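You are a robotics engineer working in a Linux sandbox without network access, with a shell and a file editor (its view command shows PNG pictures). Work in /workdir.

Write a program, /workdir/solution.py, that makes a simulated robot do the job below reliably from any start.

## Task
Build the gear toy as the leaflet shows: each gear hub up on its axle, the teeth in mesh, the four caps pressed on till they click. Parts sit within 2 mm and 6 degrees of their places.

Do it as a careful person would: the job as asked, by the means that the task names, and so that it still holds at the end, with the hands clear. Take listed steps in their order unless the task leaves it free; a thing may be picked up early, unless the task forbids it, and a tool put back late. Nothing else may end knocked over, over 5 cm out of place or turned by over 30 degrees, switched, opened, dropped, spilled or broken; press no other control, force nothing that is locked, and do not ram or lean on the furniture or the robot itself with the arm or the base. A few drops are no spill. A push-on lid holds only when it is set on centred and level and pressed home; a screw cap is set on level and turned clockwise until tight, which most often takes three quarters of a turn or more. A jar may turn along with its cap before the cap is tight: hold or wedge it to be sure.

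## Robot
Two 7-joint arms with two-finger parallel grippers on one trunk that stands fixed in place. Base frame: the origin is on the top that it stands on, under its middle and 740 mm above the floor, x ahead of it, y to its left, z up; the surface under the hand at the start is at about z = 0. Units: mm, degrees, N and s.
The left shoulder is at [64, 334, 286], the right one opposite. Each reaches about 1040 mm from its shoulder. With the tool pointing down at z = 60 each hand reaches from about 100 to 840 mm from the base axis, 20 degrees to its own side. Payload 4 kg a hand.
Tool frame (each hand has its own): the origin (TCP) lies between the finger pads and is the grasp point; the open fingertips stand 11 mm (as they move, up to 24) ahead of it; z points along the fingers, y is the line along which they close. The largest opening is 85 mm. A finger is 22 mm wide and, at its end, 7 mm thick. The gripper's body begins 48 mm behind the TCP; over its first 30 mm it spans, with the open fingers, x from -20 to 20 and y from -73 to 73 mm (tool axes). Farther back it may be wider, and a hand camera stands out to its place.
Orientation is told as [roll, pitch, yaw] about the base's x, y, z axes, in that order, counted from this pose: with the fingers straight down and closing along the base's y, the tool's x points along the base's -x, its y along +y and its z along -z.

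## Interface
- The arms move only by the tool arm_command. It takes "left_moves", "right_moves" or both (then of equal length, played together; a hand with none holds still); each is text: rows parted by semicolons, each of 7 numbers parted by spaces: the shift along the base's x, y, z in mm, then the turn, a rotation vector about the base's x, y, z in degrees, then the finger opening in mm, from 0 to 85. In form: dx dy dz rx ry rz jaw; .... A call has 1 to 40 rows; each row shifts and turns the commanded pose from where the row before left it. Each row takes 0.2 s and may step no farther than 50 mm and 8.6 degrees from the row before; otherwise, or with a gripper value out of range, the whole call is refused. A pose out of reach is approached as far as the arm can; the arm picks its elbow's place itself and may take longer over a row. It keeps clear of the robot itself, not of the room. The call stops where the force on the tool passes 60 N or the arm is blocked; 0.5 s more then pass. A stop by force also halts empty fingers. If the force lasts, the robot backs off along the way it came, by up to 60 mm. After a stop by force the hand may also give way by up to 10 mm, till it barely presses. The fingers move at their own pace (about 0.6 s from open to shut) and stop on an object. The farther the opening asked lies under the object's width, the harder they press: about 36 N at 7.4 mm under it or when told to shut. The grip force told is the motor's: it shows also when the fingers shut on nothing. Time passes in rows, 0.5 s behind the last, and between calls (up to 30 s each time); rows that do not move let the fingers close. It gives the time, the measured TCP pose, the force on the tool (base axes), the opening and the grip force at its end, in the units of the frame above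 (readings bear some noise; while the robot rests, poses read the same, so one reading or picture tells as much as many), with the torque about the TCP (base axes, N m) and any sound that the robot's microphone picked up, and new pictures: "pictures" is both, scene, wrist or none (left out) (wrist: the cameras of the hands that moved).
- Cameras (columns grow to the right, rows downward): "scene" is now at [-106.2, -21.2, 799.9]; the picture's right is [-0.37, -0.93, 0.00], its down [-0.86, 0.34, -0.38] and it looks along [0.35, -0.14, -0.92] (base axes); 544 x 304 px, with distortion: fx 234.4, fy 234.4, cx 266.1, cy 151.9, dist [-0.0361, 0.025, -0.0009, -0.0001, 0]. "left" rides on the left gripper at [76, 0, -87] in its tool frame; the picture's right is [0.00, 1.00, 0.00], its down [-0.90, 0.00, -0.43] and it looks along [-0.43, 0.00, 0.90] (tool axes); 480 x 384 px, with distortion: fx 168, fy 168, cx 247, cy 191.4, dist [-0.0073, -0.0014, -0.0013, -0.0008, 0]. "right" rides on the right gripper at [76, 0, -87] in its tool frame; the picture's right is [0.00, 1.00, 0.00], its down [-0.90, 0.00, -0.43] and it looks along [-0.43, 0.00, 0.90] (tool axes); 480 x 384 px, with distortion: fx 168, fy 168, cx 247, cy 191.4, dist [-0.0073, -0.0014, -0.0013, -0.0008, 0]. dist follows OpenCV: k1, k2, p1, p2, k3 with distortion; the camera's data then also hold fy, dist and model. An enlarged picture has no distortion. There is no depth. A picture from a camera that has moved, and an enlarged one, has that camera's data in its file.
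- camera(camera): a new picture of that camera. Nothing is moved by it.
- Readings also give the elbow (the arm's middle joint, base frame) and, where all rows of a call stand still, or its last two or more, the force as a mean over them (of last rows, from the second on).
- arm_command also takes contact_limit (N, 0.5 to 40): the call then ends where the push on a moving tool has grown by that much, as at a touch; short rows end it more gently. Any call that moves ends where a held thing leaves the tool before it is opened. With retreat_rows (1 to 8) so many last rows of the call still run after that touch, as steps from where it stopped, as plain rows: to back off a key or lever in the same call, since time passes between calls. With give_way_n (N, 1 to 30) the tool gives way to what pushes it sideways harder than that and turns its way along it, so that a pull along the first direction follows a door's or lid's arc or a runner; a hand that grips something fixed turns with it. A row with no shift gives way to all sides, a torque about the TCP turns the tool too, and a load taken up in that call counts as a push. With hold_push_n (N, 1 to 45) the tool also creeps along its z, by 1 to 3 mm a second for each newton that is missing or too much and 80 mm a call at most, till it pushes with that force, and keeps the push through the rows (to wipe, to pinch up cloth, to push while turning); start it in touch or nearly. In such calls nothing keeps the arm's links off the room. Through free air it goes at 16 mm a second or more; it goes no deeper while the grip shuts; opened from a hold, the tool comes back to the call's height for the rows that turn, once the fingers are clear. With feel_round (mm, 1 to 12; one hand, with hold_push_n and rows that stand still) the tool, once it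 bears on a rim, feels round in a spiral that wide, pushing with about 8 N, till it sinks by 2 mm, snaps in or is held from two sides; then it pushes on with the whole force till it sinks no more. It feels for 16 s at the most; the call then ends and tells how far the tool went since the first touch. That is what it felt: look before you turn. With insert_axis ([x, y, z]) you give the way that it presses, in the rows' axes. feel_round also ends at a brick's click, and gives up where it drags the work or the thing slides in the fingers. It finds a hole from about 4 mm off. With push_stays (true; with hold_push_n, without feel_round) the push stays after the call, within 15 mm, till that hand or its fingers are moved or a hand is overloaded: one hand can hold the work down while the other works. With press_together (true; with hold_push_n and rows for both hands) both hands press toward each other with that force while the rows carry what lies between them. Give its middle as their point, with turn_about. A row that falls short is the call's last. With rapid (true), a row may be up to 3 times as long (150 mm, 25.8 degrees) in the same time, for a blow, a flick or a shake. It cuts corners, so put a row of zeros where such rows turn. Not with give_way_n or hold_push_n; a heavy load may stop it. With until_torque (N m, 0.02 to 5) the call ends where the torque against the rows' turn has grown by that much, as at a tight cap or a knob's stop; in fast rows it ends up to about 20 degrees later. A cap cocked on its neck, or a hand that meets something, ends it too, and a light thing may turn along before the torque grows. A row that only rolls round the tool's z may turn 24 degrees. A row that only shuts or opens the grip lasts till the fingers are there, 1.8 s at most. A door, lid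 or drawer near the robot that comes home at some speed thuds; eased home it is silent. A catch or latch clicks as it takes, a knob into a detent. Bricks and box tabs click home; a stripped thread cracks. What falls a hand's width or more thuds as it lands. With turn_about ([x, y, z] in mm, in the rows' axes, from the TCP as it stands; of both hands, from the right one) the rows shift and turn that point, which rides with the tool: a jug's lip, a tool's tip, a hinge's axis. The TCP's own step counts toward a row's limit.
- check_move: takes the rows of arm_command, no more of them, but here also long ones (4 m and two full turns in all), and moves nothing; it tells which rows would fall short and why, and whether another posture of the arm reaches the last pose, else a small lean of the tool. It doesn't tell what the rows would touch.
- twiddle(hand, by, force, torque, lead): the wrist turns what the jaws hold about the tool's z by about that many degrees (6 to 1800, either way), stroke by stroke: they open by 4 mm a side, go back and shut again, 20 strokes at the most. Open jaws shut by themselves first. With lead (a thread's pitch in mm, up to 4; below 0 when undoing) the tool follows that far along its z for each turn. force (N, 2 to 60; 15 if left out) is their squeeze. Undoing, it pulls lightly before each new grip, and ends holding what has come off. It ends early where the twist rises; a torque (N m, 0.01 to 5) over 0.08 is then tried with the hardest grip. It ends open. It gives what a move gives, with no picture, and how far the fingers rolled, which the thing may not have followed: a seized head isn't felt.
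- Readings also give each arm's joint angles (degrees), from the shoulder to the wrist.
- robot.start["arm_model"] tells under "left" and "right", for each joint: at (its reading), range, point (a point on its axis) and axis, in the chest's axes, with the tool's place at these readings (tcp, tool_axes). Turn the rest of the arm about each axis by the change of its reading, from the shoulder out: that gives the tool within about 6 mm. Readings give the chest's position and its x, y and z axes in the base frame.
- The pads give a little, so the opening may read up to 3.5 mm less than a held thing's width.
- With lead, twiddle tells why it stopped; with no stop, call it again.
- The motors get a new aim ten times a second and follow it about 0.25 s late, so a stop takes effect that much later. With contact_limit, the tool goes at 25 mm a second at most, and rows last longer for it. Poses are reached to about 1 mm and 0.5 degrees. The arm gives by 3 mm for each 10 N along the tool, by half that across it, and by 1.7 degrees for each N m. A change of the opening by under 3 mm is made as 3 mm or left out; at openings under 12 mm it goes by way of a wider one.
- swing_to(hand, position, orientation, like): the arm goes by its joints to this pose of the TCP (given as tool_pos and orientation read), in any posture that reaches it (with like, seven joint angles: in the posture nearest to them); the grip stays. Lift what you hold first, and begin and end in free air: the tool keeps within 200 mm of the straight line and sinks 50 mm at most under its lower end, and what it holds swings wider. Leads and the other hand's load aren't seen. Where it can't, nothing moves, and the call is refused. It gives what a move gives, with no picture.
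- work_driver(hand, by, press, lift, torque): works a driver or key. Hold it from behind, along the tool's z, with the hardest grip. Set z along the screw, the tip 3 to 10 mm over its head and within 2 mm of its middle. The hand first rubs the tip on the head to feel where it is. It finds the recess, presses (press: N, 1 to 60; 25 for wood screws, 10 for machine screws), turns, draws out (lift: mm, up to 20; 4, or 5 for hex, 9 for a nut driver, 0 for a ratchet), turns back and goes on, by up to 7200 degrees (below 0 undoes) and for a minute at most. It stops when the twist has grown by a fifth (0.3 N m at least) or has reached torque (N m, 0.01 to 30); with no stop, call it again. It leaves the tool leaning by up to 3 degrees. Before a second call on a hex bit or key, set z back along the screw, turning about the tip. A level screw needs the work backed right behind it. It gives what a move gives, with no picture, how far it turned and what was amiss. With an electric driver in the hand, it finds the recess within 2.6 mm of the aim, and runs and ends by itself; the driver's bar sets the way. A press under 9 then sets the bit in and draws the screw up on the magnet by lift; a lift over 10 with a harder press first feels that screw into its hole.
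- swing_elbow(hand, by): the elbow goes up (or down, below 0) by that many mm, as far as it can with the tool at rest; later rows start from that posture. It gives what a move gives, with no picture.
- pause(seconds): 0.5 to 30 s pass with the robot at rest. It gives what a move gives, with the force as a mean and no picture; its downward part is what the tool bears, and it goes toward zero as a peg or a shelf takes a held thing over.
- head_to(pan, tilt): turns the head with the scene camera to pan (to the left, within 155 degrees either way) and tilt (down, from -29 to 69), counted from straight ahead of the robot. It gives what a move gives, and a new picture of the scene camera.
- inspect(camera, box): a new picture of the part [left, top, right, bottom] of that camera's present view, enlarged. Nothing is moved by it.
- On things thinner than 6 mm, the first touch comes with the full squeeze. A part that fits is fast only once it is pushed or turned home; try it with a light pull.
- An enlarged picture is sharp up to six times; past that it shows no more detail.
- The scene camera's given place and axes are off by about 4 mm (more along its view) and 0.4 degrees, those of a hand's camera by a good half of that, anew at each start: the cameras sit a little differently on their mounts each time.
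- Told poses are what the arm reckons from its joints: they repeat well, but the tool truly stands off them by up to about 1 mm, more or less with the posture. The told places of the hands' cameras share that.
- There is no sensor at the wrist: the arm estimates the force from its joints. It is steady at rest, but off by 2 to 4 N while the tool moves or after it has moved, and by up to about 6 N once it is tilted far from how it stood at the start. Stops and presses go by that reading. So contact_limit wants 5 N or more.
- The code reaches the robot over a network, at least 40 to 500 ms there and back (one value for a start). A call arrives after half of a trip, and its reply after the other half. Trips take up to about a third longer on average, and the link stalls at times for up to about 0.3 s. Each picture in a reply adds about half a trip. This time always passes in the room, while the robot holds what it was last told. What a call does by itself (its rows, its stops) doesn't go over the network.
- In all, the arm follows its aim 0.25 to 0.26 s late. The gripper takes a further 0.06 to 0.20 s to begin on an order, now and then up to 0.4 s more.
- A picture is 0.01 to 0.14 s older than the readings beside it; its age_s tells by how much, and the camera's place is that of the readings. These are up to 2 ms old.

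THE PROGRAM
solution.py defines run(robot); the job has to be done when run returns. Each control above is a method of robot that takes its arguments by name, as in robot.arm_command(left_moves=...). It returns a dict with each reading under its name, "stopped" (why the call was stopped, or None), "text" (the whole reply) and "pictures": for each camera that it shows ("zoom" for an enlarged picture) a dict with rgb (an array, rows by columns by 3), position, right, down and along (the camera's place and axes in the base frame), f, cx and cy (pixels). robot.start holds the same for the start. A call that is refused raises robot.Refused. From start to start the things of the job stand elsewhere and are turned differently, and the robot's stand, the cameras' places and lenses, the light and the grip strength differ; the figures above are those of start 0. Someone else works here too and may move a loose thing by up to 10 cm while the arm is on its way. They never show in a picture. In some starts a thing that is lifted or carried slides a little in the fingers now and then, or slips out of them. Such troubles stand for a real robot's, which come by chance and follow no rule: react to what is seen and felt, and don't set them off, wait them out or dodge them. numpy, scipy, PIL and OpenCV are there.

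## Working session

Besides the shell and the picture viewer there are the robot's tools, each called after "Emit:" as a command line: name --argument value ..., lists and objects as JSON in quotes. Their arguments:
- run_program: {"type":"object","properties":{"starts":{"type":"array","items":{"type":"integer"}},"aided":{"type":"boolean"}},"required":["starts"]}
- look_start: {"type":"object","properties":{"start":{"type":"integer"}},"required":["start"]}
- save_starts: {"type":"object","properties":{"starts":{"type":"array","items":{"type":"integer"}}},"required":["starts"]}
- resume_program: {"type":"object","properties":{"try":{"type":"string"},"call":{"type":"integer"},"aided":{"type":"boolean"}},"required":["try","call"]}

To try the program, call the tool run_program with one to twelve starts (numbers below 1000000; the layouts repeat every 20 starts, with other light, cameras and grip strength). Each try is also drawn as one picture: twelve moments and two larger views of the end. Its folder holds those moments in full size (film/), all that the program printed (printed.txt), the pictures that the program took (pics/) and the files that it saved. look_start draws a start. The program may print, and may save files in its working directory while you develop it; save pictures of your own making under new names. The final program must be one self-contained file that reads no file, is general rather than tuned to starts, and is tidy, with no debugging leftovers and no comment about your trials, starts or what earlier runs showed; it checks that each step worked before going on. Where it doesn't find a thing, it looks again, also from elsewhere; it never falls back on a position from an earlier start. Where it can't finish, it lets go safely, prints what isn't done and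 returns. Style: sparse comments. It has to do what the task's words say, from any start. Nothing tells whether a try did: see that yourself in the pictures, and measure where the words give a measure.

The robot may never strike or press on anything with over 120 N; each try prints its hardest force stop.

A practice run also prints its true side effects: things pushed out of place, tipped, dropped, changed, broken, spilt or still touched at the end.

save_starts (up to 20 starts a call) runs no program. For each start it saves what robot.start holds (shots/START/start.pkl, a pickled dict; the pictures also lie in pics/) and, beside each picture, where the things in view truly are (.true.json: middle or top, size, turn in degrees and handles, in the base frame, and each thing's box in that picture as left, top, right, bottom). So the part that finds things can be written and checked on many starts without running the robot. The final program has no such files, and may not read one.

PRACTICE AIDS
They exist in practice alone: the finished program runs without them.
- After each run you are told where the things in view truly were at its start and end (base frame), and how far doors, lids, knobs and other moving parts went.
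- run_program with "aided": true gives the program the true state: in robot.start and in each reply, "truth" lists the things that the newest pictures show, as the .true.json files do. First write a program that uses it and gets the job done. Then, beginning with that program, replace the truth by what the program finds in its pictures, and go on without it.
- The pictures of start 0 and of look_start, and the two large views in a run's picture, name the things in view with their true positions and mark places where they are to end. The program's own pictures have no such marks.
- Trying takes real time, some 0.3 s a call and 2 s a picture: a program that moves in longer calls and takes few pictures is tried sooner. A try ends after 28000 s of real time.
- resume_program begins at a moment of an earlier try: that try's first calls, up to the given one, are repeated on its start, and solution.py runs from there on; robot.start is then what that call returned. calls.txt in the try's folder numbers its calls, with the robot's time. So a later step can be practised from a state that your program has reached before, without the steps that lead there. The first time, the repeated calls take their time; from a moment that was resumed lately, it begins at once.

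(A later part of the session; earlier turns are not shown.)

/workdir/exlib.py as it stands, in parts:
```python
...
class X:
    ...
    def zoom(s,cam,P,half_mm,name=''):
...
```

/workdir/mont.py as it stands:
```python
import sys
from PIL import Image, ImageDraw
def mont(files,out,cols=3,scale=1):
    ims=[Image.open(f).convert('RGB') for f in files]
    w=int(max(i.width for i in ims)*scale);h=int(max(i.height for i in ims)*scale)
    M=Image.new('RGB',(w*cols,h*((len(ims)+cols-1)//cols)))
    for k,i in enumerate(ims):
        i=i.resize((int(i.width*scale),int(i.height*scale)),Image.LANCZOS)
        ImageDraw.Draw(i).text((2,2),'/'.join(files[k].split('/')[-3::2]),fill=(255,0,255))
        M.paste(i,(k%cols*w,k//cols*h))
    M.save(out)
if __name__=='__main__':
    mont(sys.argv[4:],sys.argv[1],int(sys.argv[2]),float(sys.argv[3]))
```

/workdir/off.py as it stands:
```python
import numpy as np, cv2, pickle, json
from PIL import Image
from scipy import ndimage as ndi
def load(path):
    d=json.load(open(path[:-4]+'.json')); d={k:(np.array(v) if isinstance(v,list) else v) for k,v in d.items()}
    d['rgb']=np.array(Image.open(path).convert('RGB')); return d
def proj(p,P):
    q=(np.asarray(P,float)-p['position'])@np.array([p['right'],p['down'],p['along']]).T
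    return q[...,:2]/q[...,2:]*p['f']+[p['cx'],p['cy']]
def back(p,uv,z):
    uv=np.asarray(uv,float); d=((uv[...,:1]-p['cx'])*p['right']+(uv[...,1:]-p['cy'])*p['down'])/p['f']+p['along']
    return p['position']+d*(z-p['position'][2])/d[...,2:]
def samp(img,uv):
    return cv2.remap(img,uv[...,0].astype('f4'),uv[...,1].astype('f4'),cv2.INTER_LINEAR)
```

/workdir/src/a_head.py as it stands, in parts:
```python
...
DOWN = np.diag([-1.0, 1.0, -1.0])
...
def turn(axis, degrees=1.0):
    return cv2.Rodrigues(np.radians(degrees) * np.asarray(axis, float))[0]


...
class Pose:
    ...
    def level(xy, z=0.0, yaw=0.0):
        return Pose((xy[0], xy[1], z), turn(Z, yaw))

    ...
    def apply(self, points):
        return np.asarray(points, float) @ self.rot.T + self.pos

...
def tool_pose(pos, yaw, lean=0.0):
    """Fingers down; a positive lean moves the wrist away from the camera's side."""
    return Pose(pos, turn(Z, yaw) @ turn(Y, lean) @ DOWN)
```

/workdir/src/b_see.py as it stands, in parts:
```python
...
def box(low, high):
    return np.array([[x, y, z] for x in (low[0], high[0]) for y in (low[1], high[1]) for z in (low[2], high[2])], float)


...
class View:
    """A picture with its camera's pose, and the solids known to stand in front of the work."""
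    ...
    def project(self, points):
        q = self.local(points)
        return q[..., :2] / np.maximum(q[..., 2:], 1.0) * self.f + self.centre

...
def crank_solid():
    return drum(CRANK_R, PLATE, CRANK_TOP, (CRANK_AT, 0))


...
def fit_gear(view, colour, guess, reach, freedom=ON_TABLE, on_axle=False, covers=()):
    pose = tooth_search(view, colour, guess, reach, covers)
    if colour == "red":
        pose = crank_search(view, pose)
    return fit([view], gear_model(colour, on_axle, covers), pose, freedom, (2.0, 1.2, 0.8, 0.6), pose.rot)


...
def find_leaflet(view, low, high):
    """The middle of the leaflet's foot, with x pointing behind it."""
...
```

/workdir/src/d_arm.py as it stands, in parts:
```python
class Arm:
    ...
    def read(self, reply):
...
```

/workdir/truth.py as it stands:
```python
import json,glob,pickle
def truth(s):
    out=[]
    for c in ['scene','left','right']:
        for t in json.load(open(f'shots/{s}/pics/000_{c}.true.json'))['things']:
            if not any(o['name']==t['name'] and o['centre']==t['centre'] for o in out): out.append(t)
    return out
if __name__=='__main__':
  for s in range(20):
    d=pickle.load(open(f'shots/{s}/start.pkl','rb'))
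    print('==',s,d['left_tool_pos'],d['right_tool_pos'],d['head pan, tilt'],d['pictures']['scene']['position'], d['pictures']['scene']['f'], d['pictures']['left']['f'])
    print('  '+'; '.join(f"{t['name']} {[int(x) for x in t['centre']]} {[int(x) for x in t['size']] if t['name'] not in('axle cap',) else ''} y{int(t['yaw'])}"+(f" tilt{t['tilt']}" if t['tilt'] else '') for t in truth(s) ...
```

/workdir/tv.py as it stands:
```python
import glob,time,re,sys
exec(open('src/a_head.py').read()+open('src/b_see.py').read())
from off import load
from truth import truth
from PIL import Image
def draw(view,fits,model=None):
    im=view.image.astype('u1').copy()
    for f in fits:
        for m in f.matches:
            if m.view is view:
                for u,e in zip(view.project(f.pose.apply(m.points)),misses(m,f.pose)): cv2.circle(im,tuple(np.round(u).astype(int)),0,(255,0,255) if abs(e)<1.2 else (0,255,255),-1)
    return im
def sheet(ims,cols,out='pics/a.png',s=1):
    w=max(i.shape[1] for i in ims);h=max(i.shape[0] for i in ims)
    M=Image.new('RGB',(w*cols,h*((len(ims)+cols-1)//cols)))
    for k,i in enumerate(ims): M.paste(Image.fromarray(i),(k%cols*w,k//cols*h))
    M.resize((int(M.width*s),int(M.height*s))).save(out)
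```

View /workdir/start0/pics/000_scene.png

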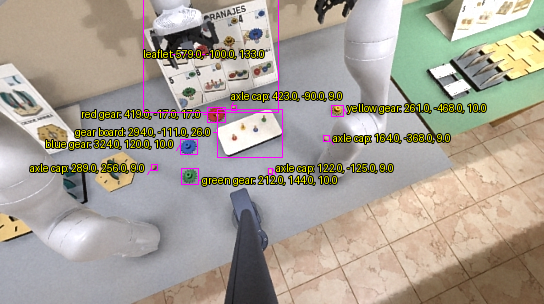

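```bash
cd /workdir && python3 truth.py | cut -c1-1100; ls runs runs/004_start0 runs/004_start0/pics runs/007_start0/pics; cat t1.py t2.py; nproc
```

```text
== 0 [375.9, -10.7, 339.9] [482.9, -498.4, 247.4] [-21.5, 67.6] [-106.2  -21.2  799.9] 234.4 168.0
  gear board [294, -111, 26] [225, 120, 52] y-87; red gear [419, -17, 17] [72, 71, 33] y-172; yellow gear [261, -468, 10] [44, 45, 20] y150; blue gear [324, 120, 10] [63, 63, 20] y-165; green gear [212, 144, 10] [54, 54, 20] y-110; axle cap [289, 256, 9]  y-174; axle cap [423, -90, 9]  y-97; axle cap [164, -368, 9]  y70; axle cap [122, -125, 9]  y-82; leaflet [579, -100, 133] [420, 193, 265] y-90
== 1 [492.4, 230.8, 304.9] [432.4, -155.0, 330.7] [21.0, 57.8] [-94.9  25.  810.9] 223.5 168.0
  gear board [291, 27, 26] [225, 120, 52] y-103; red gear [381, -167, 17] [72, 71, 33] y22; yellow gear [152, -163, 10] [44, 45, 20] y114; blue gear [250, 281, 10] [63, 63, 20] y-66; green gear [484, 185, 10] [54, 54, 20] y75; axle cap [422, 142, 9]  y1; axle cap [241, 185, 9]  y128; axle cap [484, 39, 9]  y-177; axle cap [300, -187, 9]  y88; leaflet [629, 50, 133] [420, 193, 265] y-90; top plate [375, 535, 24] [152, 132, 48] y-86
== 2 [502.5, 374.5, 327.9] [536.8, -85.8, 276.1] [16.0, 56.6] [-91.6  19.6 812.5] 232.1 168.0
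  gear board [280, 51, 26] [225, 120, 52] y-177; red gear [197, -237, 17] [72, 71, 33] y-108; yellow gear [308, -208, 10] [44, 45, 20] y-49; blue gear [251, 251, 10] [63, 63, 20] y-15; green gear [382, 261, 10] [54, 54, 20] y53; axle cap [481, 305, 9]  y165; axle cap [383, 406, 9]  y140; axle cap [393, -300, 9]  y-7; axle cap [307, -73, 9]  y43; leaflet [550, -37, 133] [420, 193, 265] y-90; top plate [325, 535, 24] [152, 132, 48] y-86; lantern rib [360, 673, 75] [41, 6, 137] y-90; lantern rib [315, 673, 75] [41, 6, 137] y-90
== 3 [429.2, 165.8, 278.7] [507.2, -310.8, 267.4] [15.4, 60.0] [-95.2  17.9 808.2] 235.9 168.0
  gear board [215, -42, 26] [225, 120, 52] y124; red gear [381, -197, 17] [72, 71, 33] y177; yellow gear [258, -231, 10] [44, 45, 20] y43; blue gear [402, 95, 10] [63, 63, 20] y124; green gear [275, 218, 10] [54, 54, 20] y-123; axle cap [144, 131, 9]  y-167; axle cap [174, 172, 9]  y0; axle cap [412, -10, 9]  y-68; axle cap [461, -263, 9]  y134; leaflet [573, 23, 133] [420, 193, 265] y-90; top plate [325, 485, 24] [152, 132, 48] y-86
== 4 [468.3, 274.2, 305.2] [430.4, -162.6, 280.0] [-15.0, 66.6] [-102.9  -15.3  801. ] 224.1 168.0
  gear board [330, 67, 26] [225, 120, 52] y179; red gear [415, -122, 17] [72, 71, 33] y-25; yellow gear [214, -329, 10] [44, 45, 20] y-66; blue gear [261, 220, 10] [63, 63, 20] y69; green gear [470, 355, 10] [54, 54, 20] y3; axle cap [488, -46, 9]  y29; axle cap [338, 211, 9]  y21; axle cap [422, -228, 9]  y-101; axle cap [356, -286, 9]  y73; leaflet [620, 43, 133] [420, 193, 265] y-89; top plate [375, 535, 24] [152, 132, 48] y-86
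== 5 [477.7, 259.2, 316.7] [430.8, -163.3, 250.4] [6.3, 61.5] [-94.9   7.2 806.6] 202.6 168.0
  gear board [220, 140, 26] [225, 120, 52] y179; red gear [423, -306, 17] [72, 71, 33] y-53; yellow gear [14, -136, 10] [44, 45, 20] y-47; blue gear [223, -3, 10] [63, 63, 20] y65; green gear [325, -26, 10] [54, 54, 20] y175; axle cap [263, 353, 9]  y-6; axle cap [250, 269, 9]  y-180; axle cap [285, -172, 9]  y-131; axle cap [139, -317, 9]  y2; leaflet [529, 40, 133] [420, 193, 265] y-91; top plate [275, 485, 24] [152, 132, 48] y-86
== 6 [426.9, 171.5, 297.1] [427.0, -170.5, 297.8] [0.8, 61.9] [-94.9   0.9 806.2] 235.7 168.0
  gear board [249, -30, 26] [225, 120, 52] y-8; red gear [453, -58, 17] [72, 71, 33] y149; yellow gear [477, -163, 10] [44, 45, 20] y131; blue gear [551, 276, 10] [63, 63, 20] y102; green gear [431, 125, 10] [54, 54, 20] y-148; axle cap [453, 231, 9]  y-54; axle cap [386, 307, 9]  y40; axle cap [295, -361, 9]  y51; axle cap [322, -274, 9]  y-36; leaflet [629, -50, 133] [420, 193, 265] y-90; top plate [375, 435, 24] [152, 132, 48] y-86
== 7 [461.9, 286.1, 267.7] [445.1, -115.1, 286.9] [12.2, 52.4] [-86.2  16.  817.8] 216.1 168.0
  gear board [366, 103, 26] [225, 120, 52] y-91; red gear [229, -46, 17] [72, 71, 33] y178; yellow gear [492, -161, 10] [44, 45, 20] y-145; blue gear [235, 173, 10] [63, 63, 20] y94; green gear [336, 309, 10] [54, 54, 20] y-170; axle cap [384, 443, 9]  y85; axle cap [229, 294, 9]  y-78; axle cap [488, 156, 9]  y114; axle cap [330, -205, 9]  y-91; leaflet [629, 100, 133] [420, 193, 265] y-90; top plate [375, 585, 24] [152, 132, 48] y-86
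== 8 [485.6, 244.8, 307.2] [428.9, -166.6, 317.6] [-3.5, 66.4] [-100.7   -3.6  801.2] 259.1 168.0
  gear board [179, 75, 26] [225, 120, 52] y-65; red gear [394, 9, 17] [72, 71, 33] y123; yellow gear [392, -126, 10] [44, 45, 20] y163; blue gear [266, 288, 10] [63, 63, 20] y19; green gear [373, 144, 10] [54, 54, 20] y-118; axle cap [117, 264, 9]  y-70; axle cap [385, 269, 9]  y55; axle cap [364, -380, 9]  y-34; axle cap [245, -262, 9]  y-114; leaflet [579, -4, 133] [420, 193, 265] y-90; top plate [325, 485, 24] [152, 132, 48] y-86
== 9 [407.0, 213.2, 316.1] [432.9, -155.2, 262.8] [3.4, 65.4] [-99.4   3.6 802.3] 248.3 168.0
  gear board [201, 61, 26] [225, 120, 52] y32; red gear [441, -173, 17] [72, 71, 33] y-116; yellow gear [311, -125, 10] [44, 45, 20] y-117; blue gear [495, 345, 10] [63, 63, 20] y104; green gear [465, 59, 10] [54, 54, 20] y-84; axle cap [432, 231, 9]  y-171; axle cap [392, 126, 9]  y-15; axle cap [350, -213, 9]  y-100; axle cap [182, -133, 9]  y-114; leaflet [631, 65, 133] [420, 193, 265] y-91; top plate [375, 535, 24] [152, 132, 48] y-86
== 10 [440.8, 129.2, 345.0] [518.7, -277.8, 247.1] [-0.3, 68.8] [-1.037e+02 -3.000e-01  7.988e+02] 187.1 168.0
  gear board [286, 81, 26] [225, 120, 52] y71; red gear [137, -150, 17] [72, 71, 33] y-104; yellow gear [196, -265, 10] [44, 45, 20] y118; blue gear [235, 279, 10] [63, 63, 20] y-76; green gear [431, -33, 10] [54, 54, 20] y-89; axle cap [462, 65, 9]  y-106; axle cap [362, 274, 9]  y167; axle cap [343, -184, 9]  y-44; axle cap [354, -244, 9]  y60; leaflet [598, 142, 133] [420, 193, 265] y-90
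== 11 [498.0, 304.6, 260.8] [445.1, -116.5, 283.6] [4.6, 63.2] [-96.8   5.2 804.6] 188.5 168.0
  gear board [330, 26, 26] [225, 120, 52] y-95; red gear [370, -351, 17] [72, 71, 33] y21; yellow gear [162, 141, 10] [44, 45, 20] y-148; blue gear [297, 348, 10] [63, 63, 20] y-41; green gear [459, -10, 10] [54, 54, 20] y-35; axle cap [350, 271, 9]  y-100; axle cap [433, 266, 9]  y-17; axle cap [230, 146, 9]  y12; axle cap [227, -122, 9]  y93; leaflet [624, 74, 133] [420, 193, 265] y-92; top plate [375, 535, 24] [152, 132, 48] y-86; lantern rib [410, 673, 75] [41, 6, 137] y-90; lantern rib [365, 673, 75] [41, 6, 137] y-90; lantern rib [320, 673, 75] [41, 6, 137] y-90
== 12 [406.2, 215.9, 287.7] [452.9, -77.8, 344.8] [24.3, 68.8] [-108.6   23.2  798.8] 258.1 168.0
  gear board [235, -50, 26] [225, 120, 52] y-90; red gear [361, -16, 17] [72, 71, 33] y-36; yellow gear [337, -215, 10] [44, 45, 20] y-57; blue gear [45, 135, 10] [63, 63, 20] y-67; green gear [313, 175, 10] [54, 54, 20] y-44; axle cap [388, 92, 9]  y-12; axle cap [173, 327, 9]  y86; axle cap [99, -50, 9]  y179; axle cap [122, 18, 9]  y-37; leaflet [529, -50, 133] [420, 193, 265] y-90; top plate [275, 435, 24] [152, 132, 48] y-86; lantern rib [310, 573, 75] [41, 6, 137] y-90; lantern rib [265, 573, 75] [41, 6, 137] y-90
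== 13 [434.4, 149.6, 303.8] [476.1, -263.0, 297.0] [22.2, 66.5] [-105.2   22.4  801.1] 188.1 168.0
  gear board [301, -17, 26] [225, 120, 52] y-85; red gear [394, -208, 17] [72, 71, 33] y-113; yellow gear [211, -285, 10] [44, 45, 20] y132; blue gear [374, 289, 10] [63, 63, 20] y-161; green gear [193, 204, 10] [54, 54, 20] y-10; axle cap [330, 209, 9]  y60; axle cap [444, 37, 9]  y143; axle cap [284, -324, 9]  y46; leaflet [630, -35, 133] [420, 193, 265] y-91; top plate [375, 435, 24] [152, 132, 48] y-86
== 14 [382.0, 256.1, 342.0] [451.6, -85.6, 272.3] [-1.1, 68.8] [-103.6   -1.   798.8] 200.9 168.0
  gear board [349, 15, 26] [225, 120, 52] y1; red gear [94, -214, 17] [72, 71, 33] y54; yellow gear [244, -119, 10] [44, 45, 20] y109; blue gear [149, 58, 10] [63, 63, 20] y27; green gear [240, 270, 10] [54, 54, 20] y21; axle cap [274, 187, 9]  y146; axle cap [193, 406, 9]  y126; axle cap [118, -136, 9]  y-138; axle cap [364, -228, 9]  y121; leaflet [579, 0, 133] [420, 193, 265] y-90; top plate [325, 485, 24] [152, 132, 48] y-86
== 15 [462.6, 285.7, 244.5] [437.9, -140.7, 320.6] [-8.8, 66.2] [-101.    -9.   801.4] 224.1 168.0
  gear board [214, 128, 26] [225, 120, 52] y-163; red gear [258, -140, 17] [72, 71, 33] y90; yellow gear [202, -26, 10] [44, 45, 20] y-114; blue gear [415, 132, 10] [63, 63, 20] y144; green gear [373, -52, 10] [54, 54, 20] y-152; axle cap [224, 252, 9]  y89; axle cap [423, 264, 9]  y54; axle cap [431, 18, 9]  y-75; axle cap [139, -311, 9]  y20; leaflet [579, -50, 133] [420, 193, 265] y-90; top plate [325, 435, 24] [152, 132, 48] y-86; lantern rib [360, 573, 75] [41, 6, 137] y-90; lantern rib [315, 573, 75] [41, 6, 137] y-90; lantern rib [270, 573, 75] [41, 6, 137] y-90
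== 16 [527.1, 449.4, 301.8] [373.3, -46.2, 304.0] [15.6, 67.5] [-104.1   15.7  800.1] 217.7 168.0
  gear board [278, 54, 26] [225, 120, 52] y-88; red gear [148, -17, 17] [72, 71, 33] y-101; yellow gear [84, 104, 10] [44, 45, 20] y108; blue gear [93, 219, 10] [63, 63, 20] y137; green gear [259, 341, 10] [54, 54, 20] y133; axle cap [284, 247, 9]  y31; axle cap [389, 24, 9]  y132; axle cap [143, 128, 9]  y1; axle cap [233, -197, 9]  y94; leaflet [529, 50, 133] [420, 193, 265] y-90; lantern rib [310, 673, 75] [41, 6, 137] y-90; top plate [275, 535, 24] [152, 132, 48] y-86; lantern rib [265, 673, 75] [41, 6, 137] y-90; lantern rib [220, 673, 75] [41, 6, 137] y-90
== 17 [408.3, 211.6, 339.0] [496.3, -222.4, 276.9] [6.4, 62.0] [-95.5   7.3 806. ] 185.6 168.0
  gear board [284, 24, 26] [225, 120, 52] y179; red gear [380, -117, 17] [72, 71, 33] y21; yellow gear [224, -115, 10] [44, 45, 20] y-97; blue gear [463, 26, 10] [63, 63, 20] y-133; green gear [396, 183, 10] [54, 54, 20] y-75; axle cap [284, 131, 9]  y-127; axle cap [315, 289, 9]  y-56; axle cap [354, -221, 9]  y-32; axle cap [455, -278, 9]  y-30; leaflet [626, -32, 133] [420, 193, 265] y-90; top plate [375, 435, 24] [152, 132, 48] y-86; lantern rib [410, 573, 75] [41, 6, 137] y-90; lantern rib [365, 573, 75] [41, 6, 137] y-90
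== 18 [485.5, 242.4, 302.0] [366.9, -83.9, 346.5] [2.7, 67.2] [-101.6    2.7  800.4] 204.3 168.0
  gear board [128, 0, 26] [225, 120, 52] y92; red gear [347, -132, 17] [72, 71, 33] y28; yellow gear [303, 35, 10] [44, 45, 20] y177; blue gear [299, 136, 10] [63, 63, 20] y-39; green gear [106, 204, 10] [54, 54, 20] y14; axle cap [405, 3, 9]  y24; axle cap [171, 178, 9]  y-52; axle cap [115, -210, 9]  y118; axle cap [287, -241, 9]  y128; leaflet [529, 50, 133] [420, 193, 265] y-90
== 19 [419.3, 494.6, 311.0] [374.6, -30.8, 301.3] [-10.8, 68.8] [-104.7  -10.5  798.8] 192.4 168.0
  gear board [407, 162, 26] [225, 120, 52] y87; red gear [467, -54, 17] [72, 71, 33] y-141; yellow gear [112, -61, 10] [44, 45, 20] y-82; blue gear [194, 304, 10] [63, 63, 20] y-136; green gear [468, 397, 10] [54, 54, 20] y41; axle cap [361, 429, 9]  y16; axle cap [265, 190, 9]  y71; axle cap [190, -151, 9]  y67; axle cap [344, 14, 9]  y-156; top plate [375, 585, 24] [152, 132, 48] y-86; lantern rib [410, 723, 75] [41, 6, 137] y-90; lantern rib [365, 723, 75] [41, 6, 137] y-90; lantern rib [320, 723, 75] [41, 6, 137] y-90; leaflet [629, 100, 133] [420, 193, 265] y-90
runs:
002_start1
003_start0
004_start0
005_start0
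006_start0
007_start0
007_start12
007_start13
007_start14
007_start18
007_start5

runs/004_start0:
calls.txt
film
film.png
log.pkl
pics
printed.txt
solution.py

runs/004_start0/pics:
000_left.json
000_left.png
000_right.json
000_right.png
000_scene.json
000_scene.png
002_zoom.json
002_zoom.png
004_zoom.json
004_zoom.png
006_zoom.json
006_zoom.png
009_zoom.json
009_zoom.png
011_zoom.json
011_zoom.png
013_zoom.json
013_zoom.png
018_zoom.json
018_zoom.png
021_zoom.json
021_zoom.png
024_zoom.json
024_zoom.png
026_zoom.json
026_zoom.png
028_zoom.json
028_zoom.png
031_zoom.json
031_zoom.png
033_zoom.json
033_zoom.png
036_zoom.json
036_zoom.png
038_zoom.json
038_zoom.png
042_zoom.json
042_zoom.png
046_zoom.json
046_zoom.png

runs/007_start0/pics:
000_left.json
000_left.png
000_right.json
000_right.png
000_scene.json
000_scene.png
007_scene.json
007_scene.png
008_zoom.json
008_zoom.png
009_zoom.json
009_zoom.png
010_zoom.json
010_zoom.png
011_zoom.json
011_zoom.png
012_left.json
012_left.png
013_right.json
013_right.png
exec(open('tv.py').read())
for d in sorted(glob.glob('runs/007_*')):
    s=int(d.split('start')[1]); T=truth(s%20); print('==',s)
    def near(name,xy):
        c=[(np.linalg.norm(np.array(t['centre'][:2])-xy),t['yaw']) for t in T if t['name']==name]; return min(c)
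    v=View(load(glob.glob(d+'/pics/007_scene.png')[0])); t=time.time()
    b,p=find_board(v,(0,-450),(620,450)); print('board',round(b,2),near('gear board',p.xy),p.yaw,time.time()-t)
    b,p=find_leaflet(v,(250,-450),(700,450)); print('leaf',round(b,2),p.xy,p.yaw,[t['centre'] for t in T if t['name']=='leaflet'])
    o=[]
    for f in sorted(glob.glob(d+'/pics/*zoom.png')):
        v=View(load(f)); pl=Plan(v,8,(-100,-600),(680,600))
        for c in COLOURS:
            for g in find_gears(v,pl,c): e,y=near(c+' gear',g.pose.xy); o.append(f'{c[0]} {g.share:.2f} e{e:.0f} a{wrap(g.pose.yaw-y,360 if c=="red" else 360/TEETH[c]):.0f}')
        for g in find_caps(v,pl): e,y=near('axle cap',g.pose.xy); o.append(f'cap {g.share:.2f} e{e:.0f}'+(f' {g.pose.xy.round()}' if e>15 else ''))
    print('; '.join(o))
exec(open('tv.py').read())
import pickle
ims=[]
L=[l for l in pickle.load(open('runs/004_start0/log.pkl','rb')) if l[0]=='cap']
err=Pose((-1.97,-.93,-.99),turn([.09,.29,0]))
vs=[View(load('runs/003_start0/pics/018_zoom.png'),err)]+[View(l[2],err) for l in L]
for v in vs:
    f=fit_cap([v],Pose.level((288,255)),.1); print(f.pose.pos,f.share)
    ims.append(draw(v,[f]))
    m=f.matches[0]; e=misses(m,f.pose)/v.scale(f.pose.pos)
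    print([(round(z,1),round(float(np.median(e[np.abs(m.points[:,2]-z)<.7])),2)) for z in (0,7,14,15.8,17) if (np.abs(m.points[:,2]-z)<.7).any()])
sm=[]
for s in (13,14,5,18):
  for fn in sorted(glob.glob(f'runs/007_start{s}/pics/*zoom.png')):
    v=View(load(fn)); pl=Plan(v,8,(-100,-600),(680,600))
    for g in find_caps(v,pl):
        if min(np.linalg.norm(np.array(t['centre'][:2])-g.pose.xy) for t in truth(s)+[dict(name='axle cap',centre=[162,-137])] if t['name']=='axle cap')<18 and g.share<.9:
            u=v.project(g.pose.pos).astype(int); im=np.pad(draw(v,[]),((30,30),(30,30),(0,0)))[u[1]:u[1]+60,u[0]:u[0]+60]; im=cv2.resize(im,(240,192*5//4),interpolation=cv2.INTER_CUBIC)
            for q in v.project(g.pose.apply(g.matches[0].points)): cv2.circle(im,tuple(((q-u+30.5)*4).astype(int)),0,(255,0,255))
            sm.append(im[24:216])
sm+=[sm[0]*0]*12
for k in range(3): ims.append(np.vstack([np.hstack(sm[4*k:4*k+2]),np.hstack(sm[4*k+2:4*k+4])]))
sheet(ims,3)
2
```

```bash
cd /workdir && cat runs/004_start0/pics/002_zoom.json; echo; cat runs/004_start0/pics/000_left.json; echo; cat runs/007_start0/pics/008_zoom.json; echo; cat runs/007_start0/pics/007_scene.json; echo; cat runs/004_start0/calls.txt | cut -c1-200 | head -60; python3 -c "
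import pickle
d=pickle.load(open('shots/0/start.pkl','rb')); print(d['arm_model']['left']); print(d['pictures']['left'].keys())
from PIL import Image
import glob
for f in sorted(glob.glob('runs/004_start0/pics/*zoom.png')+glob.glob('runs/007_start0/pics/*zoom.png')): print(f,Image.open(f).size)
"; python3 mont.py pics/a.png 4 0.8 runs/004_start0/pics/*zoom.png
```

```text
{"position": [323.2, -231.1, 276.7], "right": [0.0001, 1.0, 0.0025], "down": [0.9028, -0.0012, 0.4301], "along": [0.4301, 0.0022, -0.9028], "f": 883.4, "cx": 332.1, "cy": -22.6, "age_s": 0.025}
{"position": [299.5, -11.6, 427.4], "right": [0.0001, 1.0, -0.0006], "down": [0.9024, 0.0002, 0.4308], "along": [0.4308, -0.0006, -0.9024], "f": 168.0, "cx": 247.0, "cy": 191.4, "fy": 168.0, "dist": [-0.0073, -0.0014, -0.0013, -0.0008, 0], "model": "radial", "age_s": 0.029}
{"position": [-98.9, -0.0, 802.6], "right": [-0.0001, -1.0, 0.0], "down": [-0.9068, 0.0001, -0.4216], "along": [0.4216, 0.0, -0.9068], "f": 611.8, "cx": 68.2, "cy": 10.1, "age_s": 0.017}
{"position": [-98.9, -0.0, 802.6], "right": [-0.0002, -1.0, 0.0], "down": [-0.9068, 0.0001, -0.4216], "along": [0.4216, -0.0001, -0.9068], "f": 234.4, "cx": 266.1, "cy": 151.9, "fy": 234.4, "dist": [-0.0361, 0.025, -0.0009, -0.0001, 0], "model": "radial", "age_s": 0.017}
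1 1.8 s arm_command
2 1.8 s inspect
3 3.3 s arm_command
4 3.3 s inspect
5 4.2 s arm_command
6 4.2 s inspect
7 6.4 s arm_command
8 6.5 s inspect
9 9.3 s arm_command
10 9.4 s inspect
11 10.2 s arm_command
12 10.3 s inspect
13 11.7 s arm_command
14 13.0 s arm_command
15 13.9 s arm_command
16 14.0 s inspect
17 15.0 s arm_command
18 16.3 s arm_command
19 16.4 s inspect
20 19.4 s arm_command
21 19.5 s inspect
22 20.7 s arm_command
23 20.8 s inspect
24 23.8 s arm_command
25 23.9 s inspect
26 25.6 s arm_command
27 25.7 s inspect
28 28.7 s arm_command
29 28.8 s inspect
30 30.9 s arm_command
31 31.0 s inspect
32 34.0 s arm_command
33 34.1 s inspect
34 36.2 s arm_command
35 37.2 s arm_command
36 37.3 s inspect
37 38.1 s arm_command
38 39.4 s arm_command
39 40.1 s arm_command
40 40.3 s inspect
41 41.6 s arm_command
42 43.7 s arm_command
43 44.4 s arm_command
44 45.4 s arm_command
45 46.7 s arm_command
46 47.4 s arm_command
47 48.4 s arm_command
48 49.2 s arm_command
49 49.9 s arm_command
50 50.9 s arm_command
51 52.2 s arm_command
52 53.0 s arm_command
53 54.0 s arm_command
54 55.0 s arm_command
55 55.0 s check_move
56 55.1 s check_move
{'at': [48.07, 21.05, 1.67, 74.26, -0.62, 84.67, 133.56], 'range': [[-175.0, 175.0], [-126.0, 126.0], [-175.0, 175.0], [2.0, 145.0], [-175.0, 175.0], [-117.0, 117.0], [-175.0, 175.0]], 'point': [[60.0, 330.0, -128.3], [64.0, 333.6, 0.0], [119.2, 281.6, 196.4], [165.1, 221.0, 392.6], [303.4, 66.2, 373.3], [376.0, -10.4, 363.5], [375.9, -10.6, 196.1]], 'axis': [[0.0, 0.0, -1.0], [0.744, 0.6682, 0.0], [0.24, -0.2672, 0.9333], [0.7255, 0.6882, 0.0105], [0.686, -0.7218, -0.0924], [0.7248, 0.6889, -0.0002], [0.0002, -0.0006, -1.0]], 'slides': [False, False, False, False, False, False, False], 'tcp': [375.9, -10.7, 54.0], 'tool_axes': [[-1.0, 0.0003, -0.0002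], [0.0003, 1.0, -0.0006], [0.0002, -0.0006, -1.0]]}
dict_keys(['position', 'right', 'down', 'along', 'f', 'cx', 'cy', 'fy', 'dist', 'model', 'age_s', 'rgb'])
runs/004_start0/pics/002_zoom.png (480, 384)
runs/004_start0/pics/004_zoom.png (480, 384)
runs/004_start0/pics/006_zoom.png (480, 384)
runs/004_start0/pics/009_zoom.png (480, 384)
runs/004_start0/pics/011_zoom.png (480, 384)
runs/004_start0/pics/013_zoom.png (480, 384)
runs/004_start0/pics/018_zoom.png (480, 384)
runs/004_start0/pics/021_zoom.png (480, 384)
runs/004_start0/pics/024_zoom.png (480, 384)
runs/004_start0/pics/026_zoom.png (480, 384)
runs/004_start0/pics/028_zoom.png (480, 384)
runs/004_start0/pics/031_zoom.png (480, 384)
runs/004_start0/pics/033_zoom.png (480, 384)
runs/004_start0/pics/036_zoom.png (480, 384)
runs/004_start0/pics/038_zoom.png (480, 384)
runs/004_start0/pics/042_zoom.png (480, 384)
runs/004_start0/pics/046_zoom.png (480, 384)
runs/007_start0/pics/008_zoom.png (544, 307)
runs/007_start0/pics/009_zoom.png (544, 307)
runs/007_start0/pics/010_zoom.png (544, 307)
runs/007_start0/pics/011_zoom.png (544, 307)
```

View /workdir/pics/a.png

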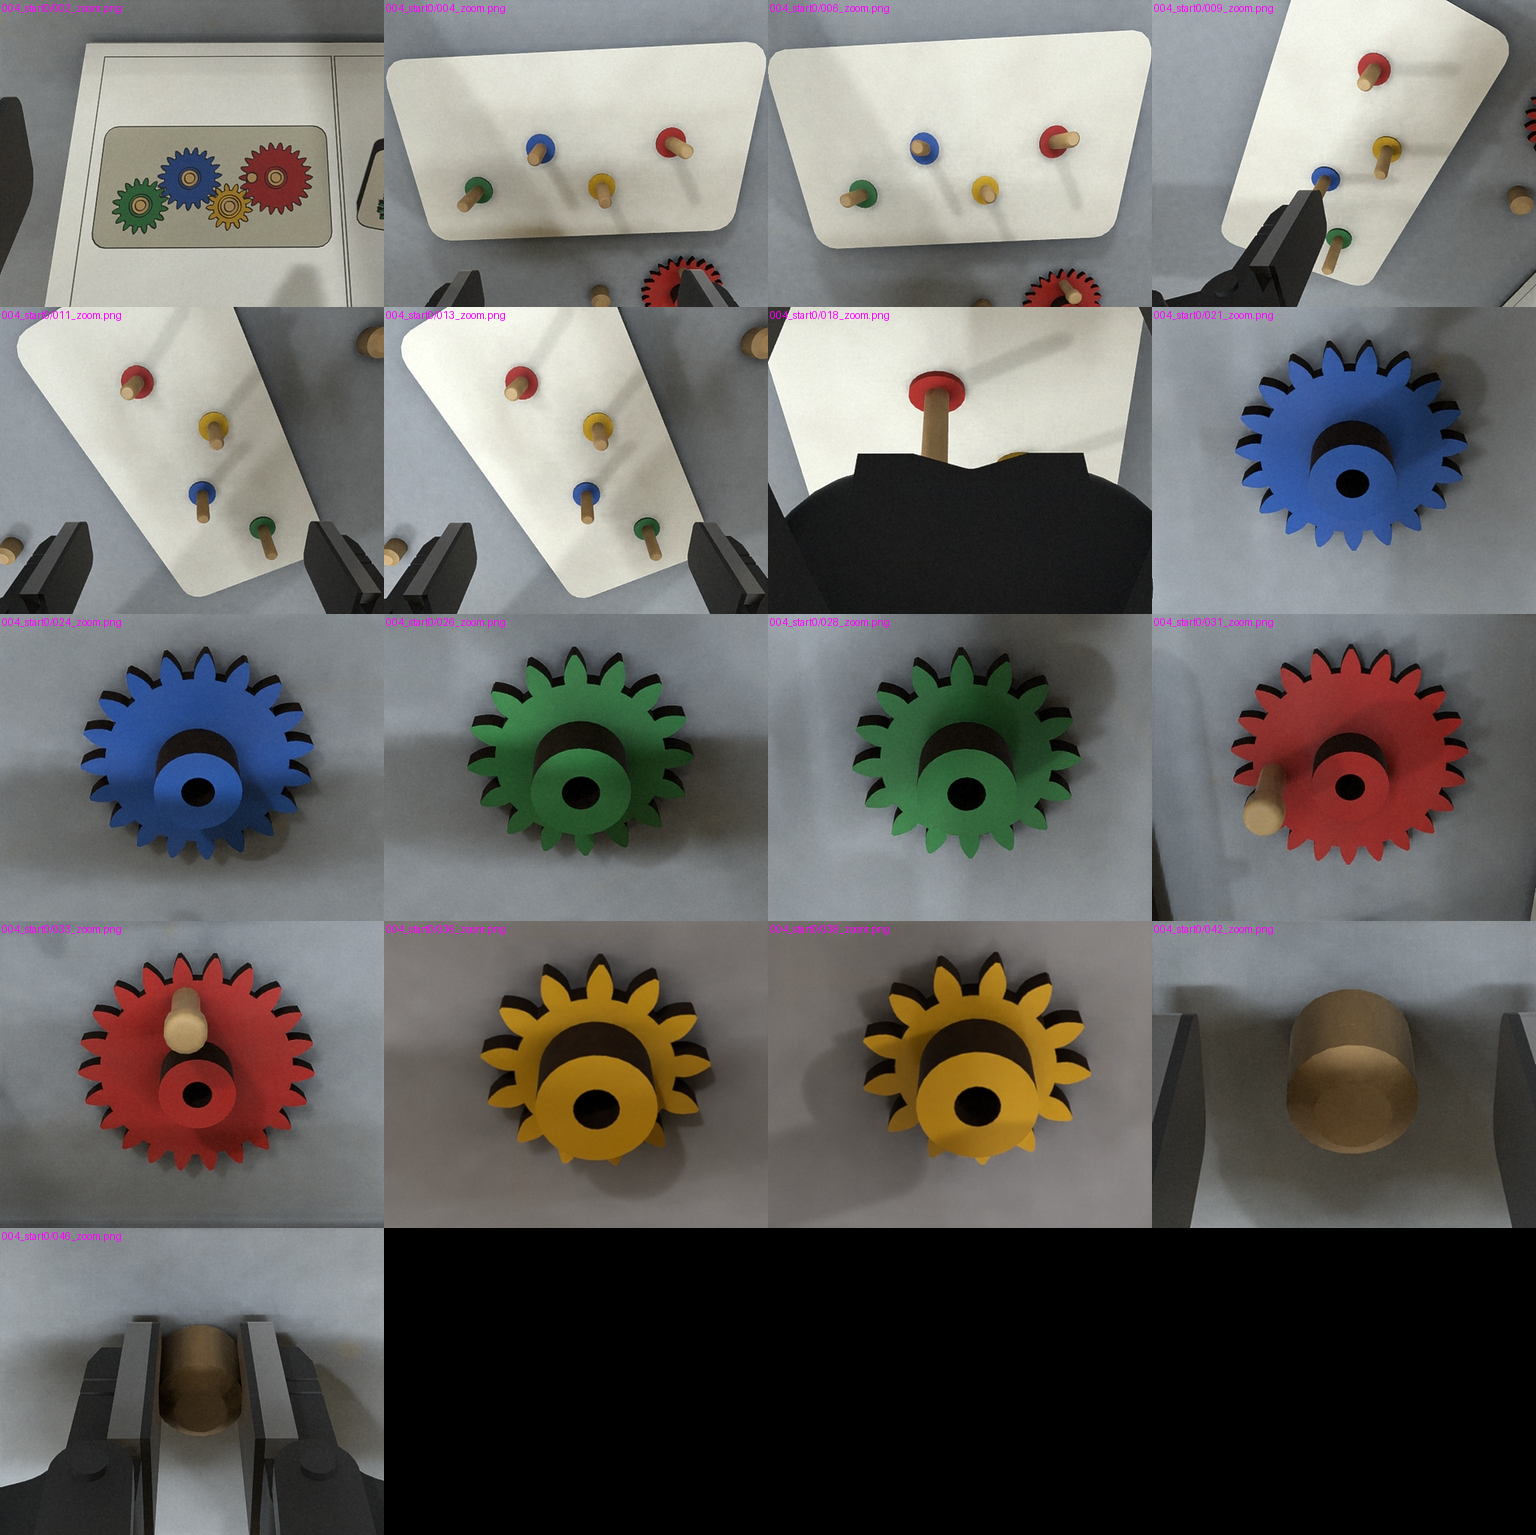

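View /workdir/runs/004_start0/film.png

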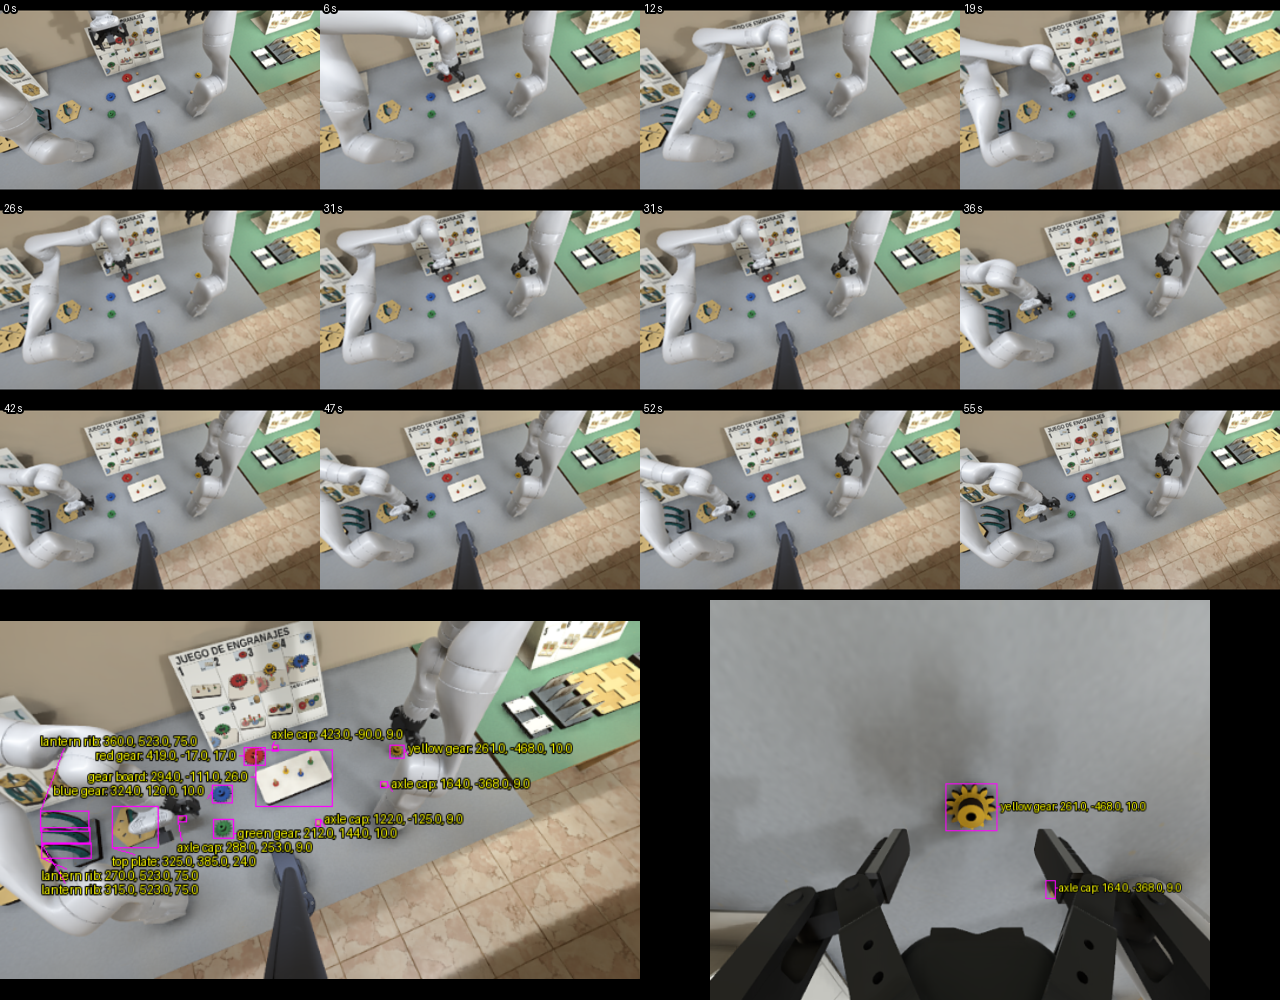

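```bash
cd /workdir && cat > t3.py <<'E'
exec(open('tv.py').read())
import pickle
def outline(im,v,solid,c=(255,0,255)):
    h=cv2.convexHull(np.clip(v.project(solid)*8,-99999,99999).astype(np.int32)); cv2.polylines(im,[h],True,c,1,cv2.LINE_8,3)
ims=[]
for fn in ('start0/pics/000_left.png',):
    v=View(load('shots/0/pics/000_left.png')); im=draw(v,[])
    for lean,c in ((18,(255,0,0)),(22,(0,255,0))):
        outline(im,v,np.array([[482.5+z*np.tan(np.radians(lean)),y,z] for z in (0,265) for y in (110,-310)]),c)
    ims.append(im)
v=View(load('runs/007_start0/pics/007_scene.png')); im=draw(v,[])
b,p=find_leaflet(v,(250,-450),(700,450)); print(p.pos)
for lean,c in ((18,(255,0,0)),(22,(0,255,0))):
    outline(im,v,p.apply(np.array([[z*np.tan(np.radians(lean)),y,z] for z in (0,265) for y in (210,-210)])),c)
ims.append(cv2.resize(im[:150,170:410],None,fx=2,fy=2))
L=pickle.load(open('runs/004_start0/log.pkl','rb'))
print([(l[0],l[1]) for l in L])
err=Pose((-1.97,-.93,-.99),turn([.09,.29,0]))
def hand(w):
    tip=np.interp(w,(25,50,85),(24,20.8,10.7)); S=[]
    for s in(1,-1):
        S.append(box((-11,s*w/2,tip-38),(11,s*(w/2+7),tip)))
        S.append(np.vstack([box((-8,s*(w/2+7),tip-38),(8,s*(w/2+10),tip-8)),box((-15,s*(w/2+2),tip-55),(15,s*(w/2+26),tip-38))]))
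        S.append(np.vstack([box((-18,s*(w/2+2),tip-55),(18,s*(w/2+26),tip-38)),box((-20,s*8,-85),(20,s*65,-70))]))
    S.append(box((-38,-40,-120),(38,40,-73)))
    return S
for l,w in ((L[-1],16.8),(L[-2],50)):
    v=View(l[2],err); im=draw(v,[]); T=Pose(l[3],Rotation.from_euler('xyz',l[4],degrees=True).as_matrix()@DOWN)
    for s in hand(w): outline(im,v,T.apply(s))
    ims.append(im)
v=View(load('shots/0/pics/000_left.png'),err); im=draw(v,[]); T=tool_pose((375.9,-10.7,339.9),0)
for s in hand(85): outline(im,v,T.apply(s))
ims.append(im)
for l in L:
    if 'red' in l[0]:
        v=View(l[2],err); f=fit_gear(v,'red',Pose.level((419,-17)),6); print(f.pose.pos,f.pose.yaw,f.share); im=draw(v,[f]); outline(im,v,f.pose.apply(crank_solid())); ims.append(im)
sheet(ims[:6],3)
E
python3 t3.py
```

```text
[484. -96.   0.]
[('leaf', 'left'), ('board', 'left'), ('board', 'left'), ('board', 'left'), ('board', 'left'), ('board', 'left'), ('board', 'left'), ('blue', 'left'), ('blue', 'left'), ('green', 'left'), ('green', 'left'), ('red', 'left'), ('red', 'left'), ('yellow', 'right'), ('yellow', 'right'), ('cap', 'left'), ('cap', 'left')]
[ 4.18417672e+02 -1.80614849e+01  2.64087530e-01] -172.08965929242345 1.0
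[ 4.18299146e+02 -1.78224252e+01  2.59019876e-01] -172.10849506302665 1.0
```

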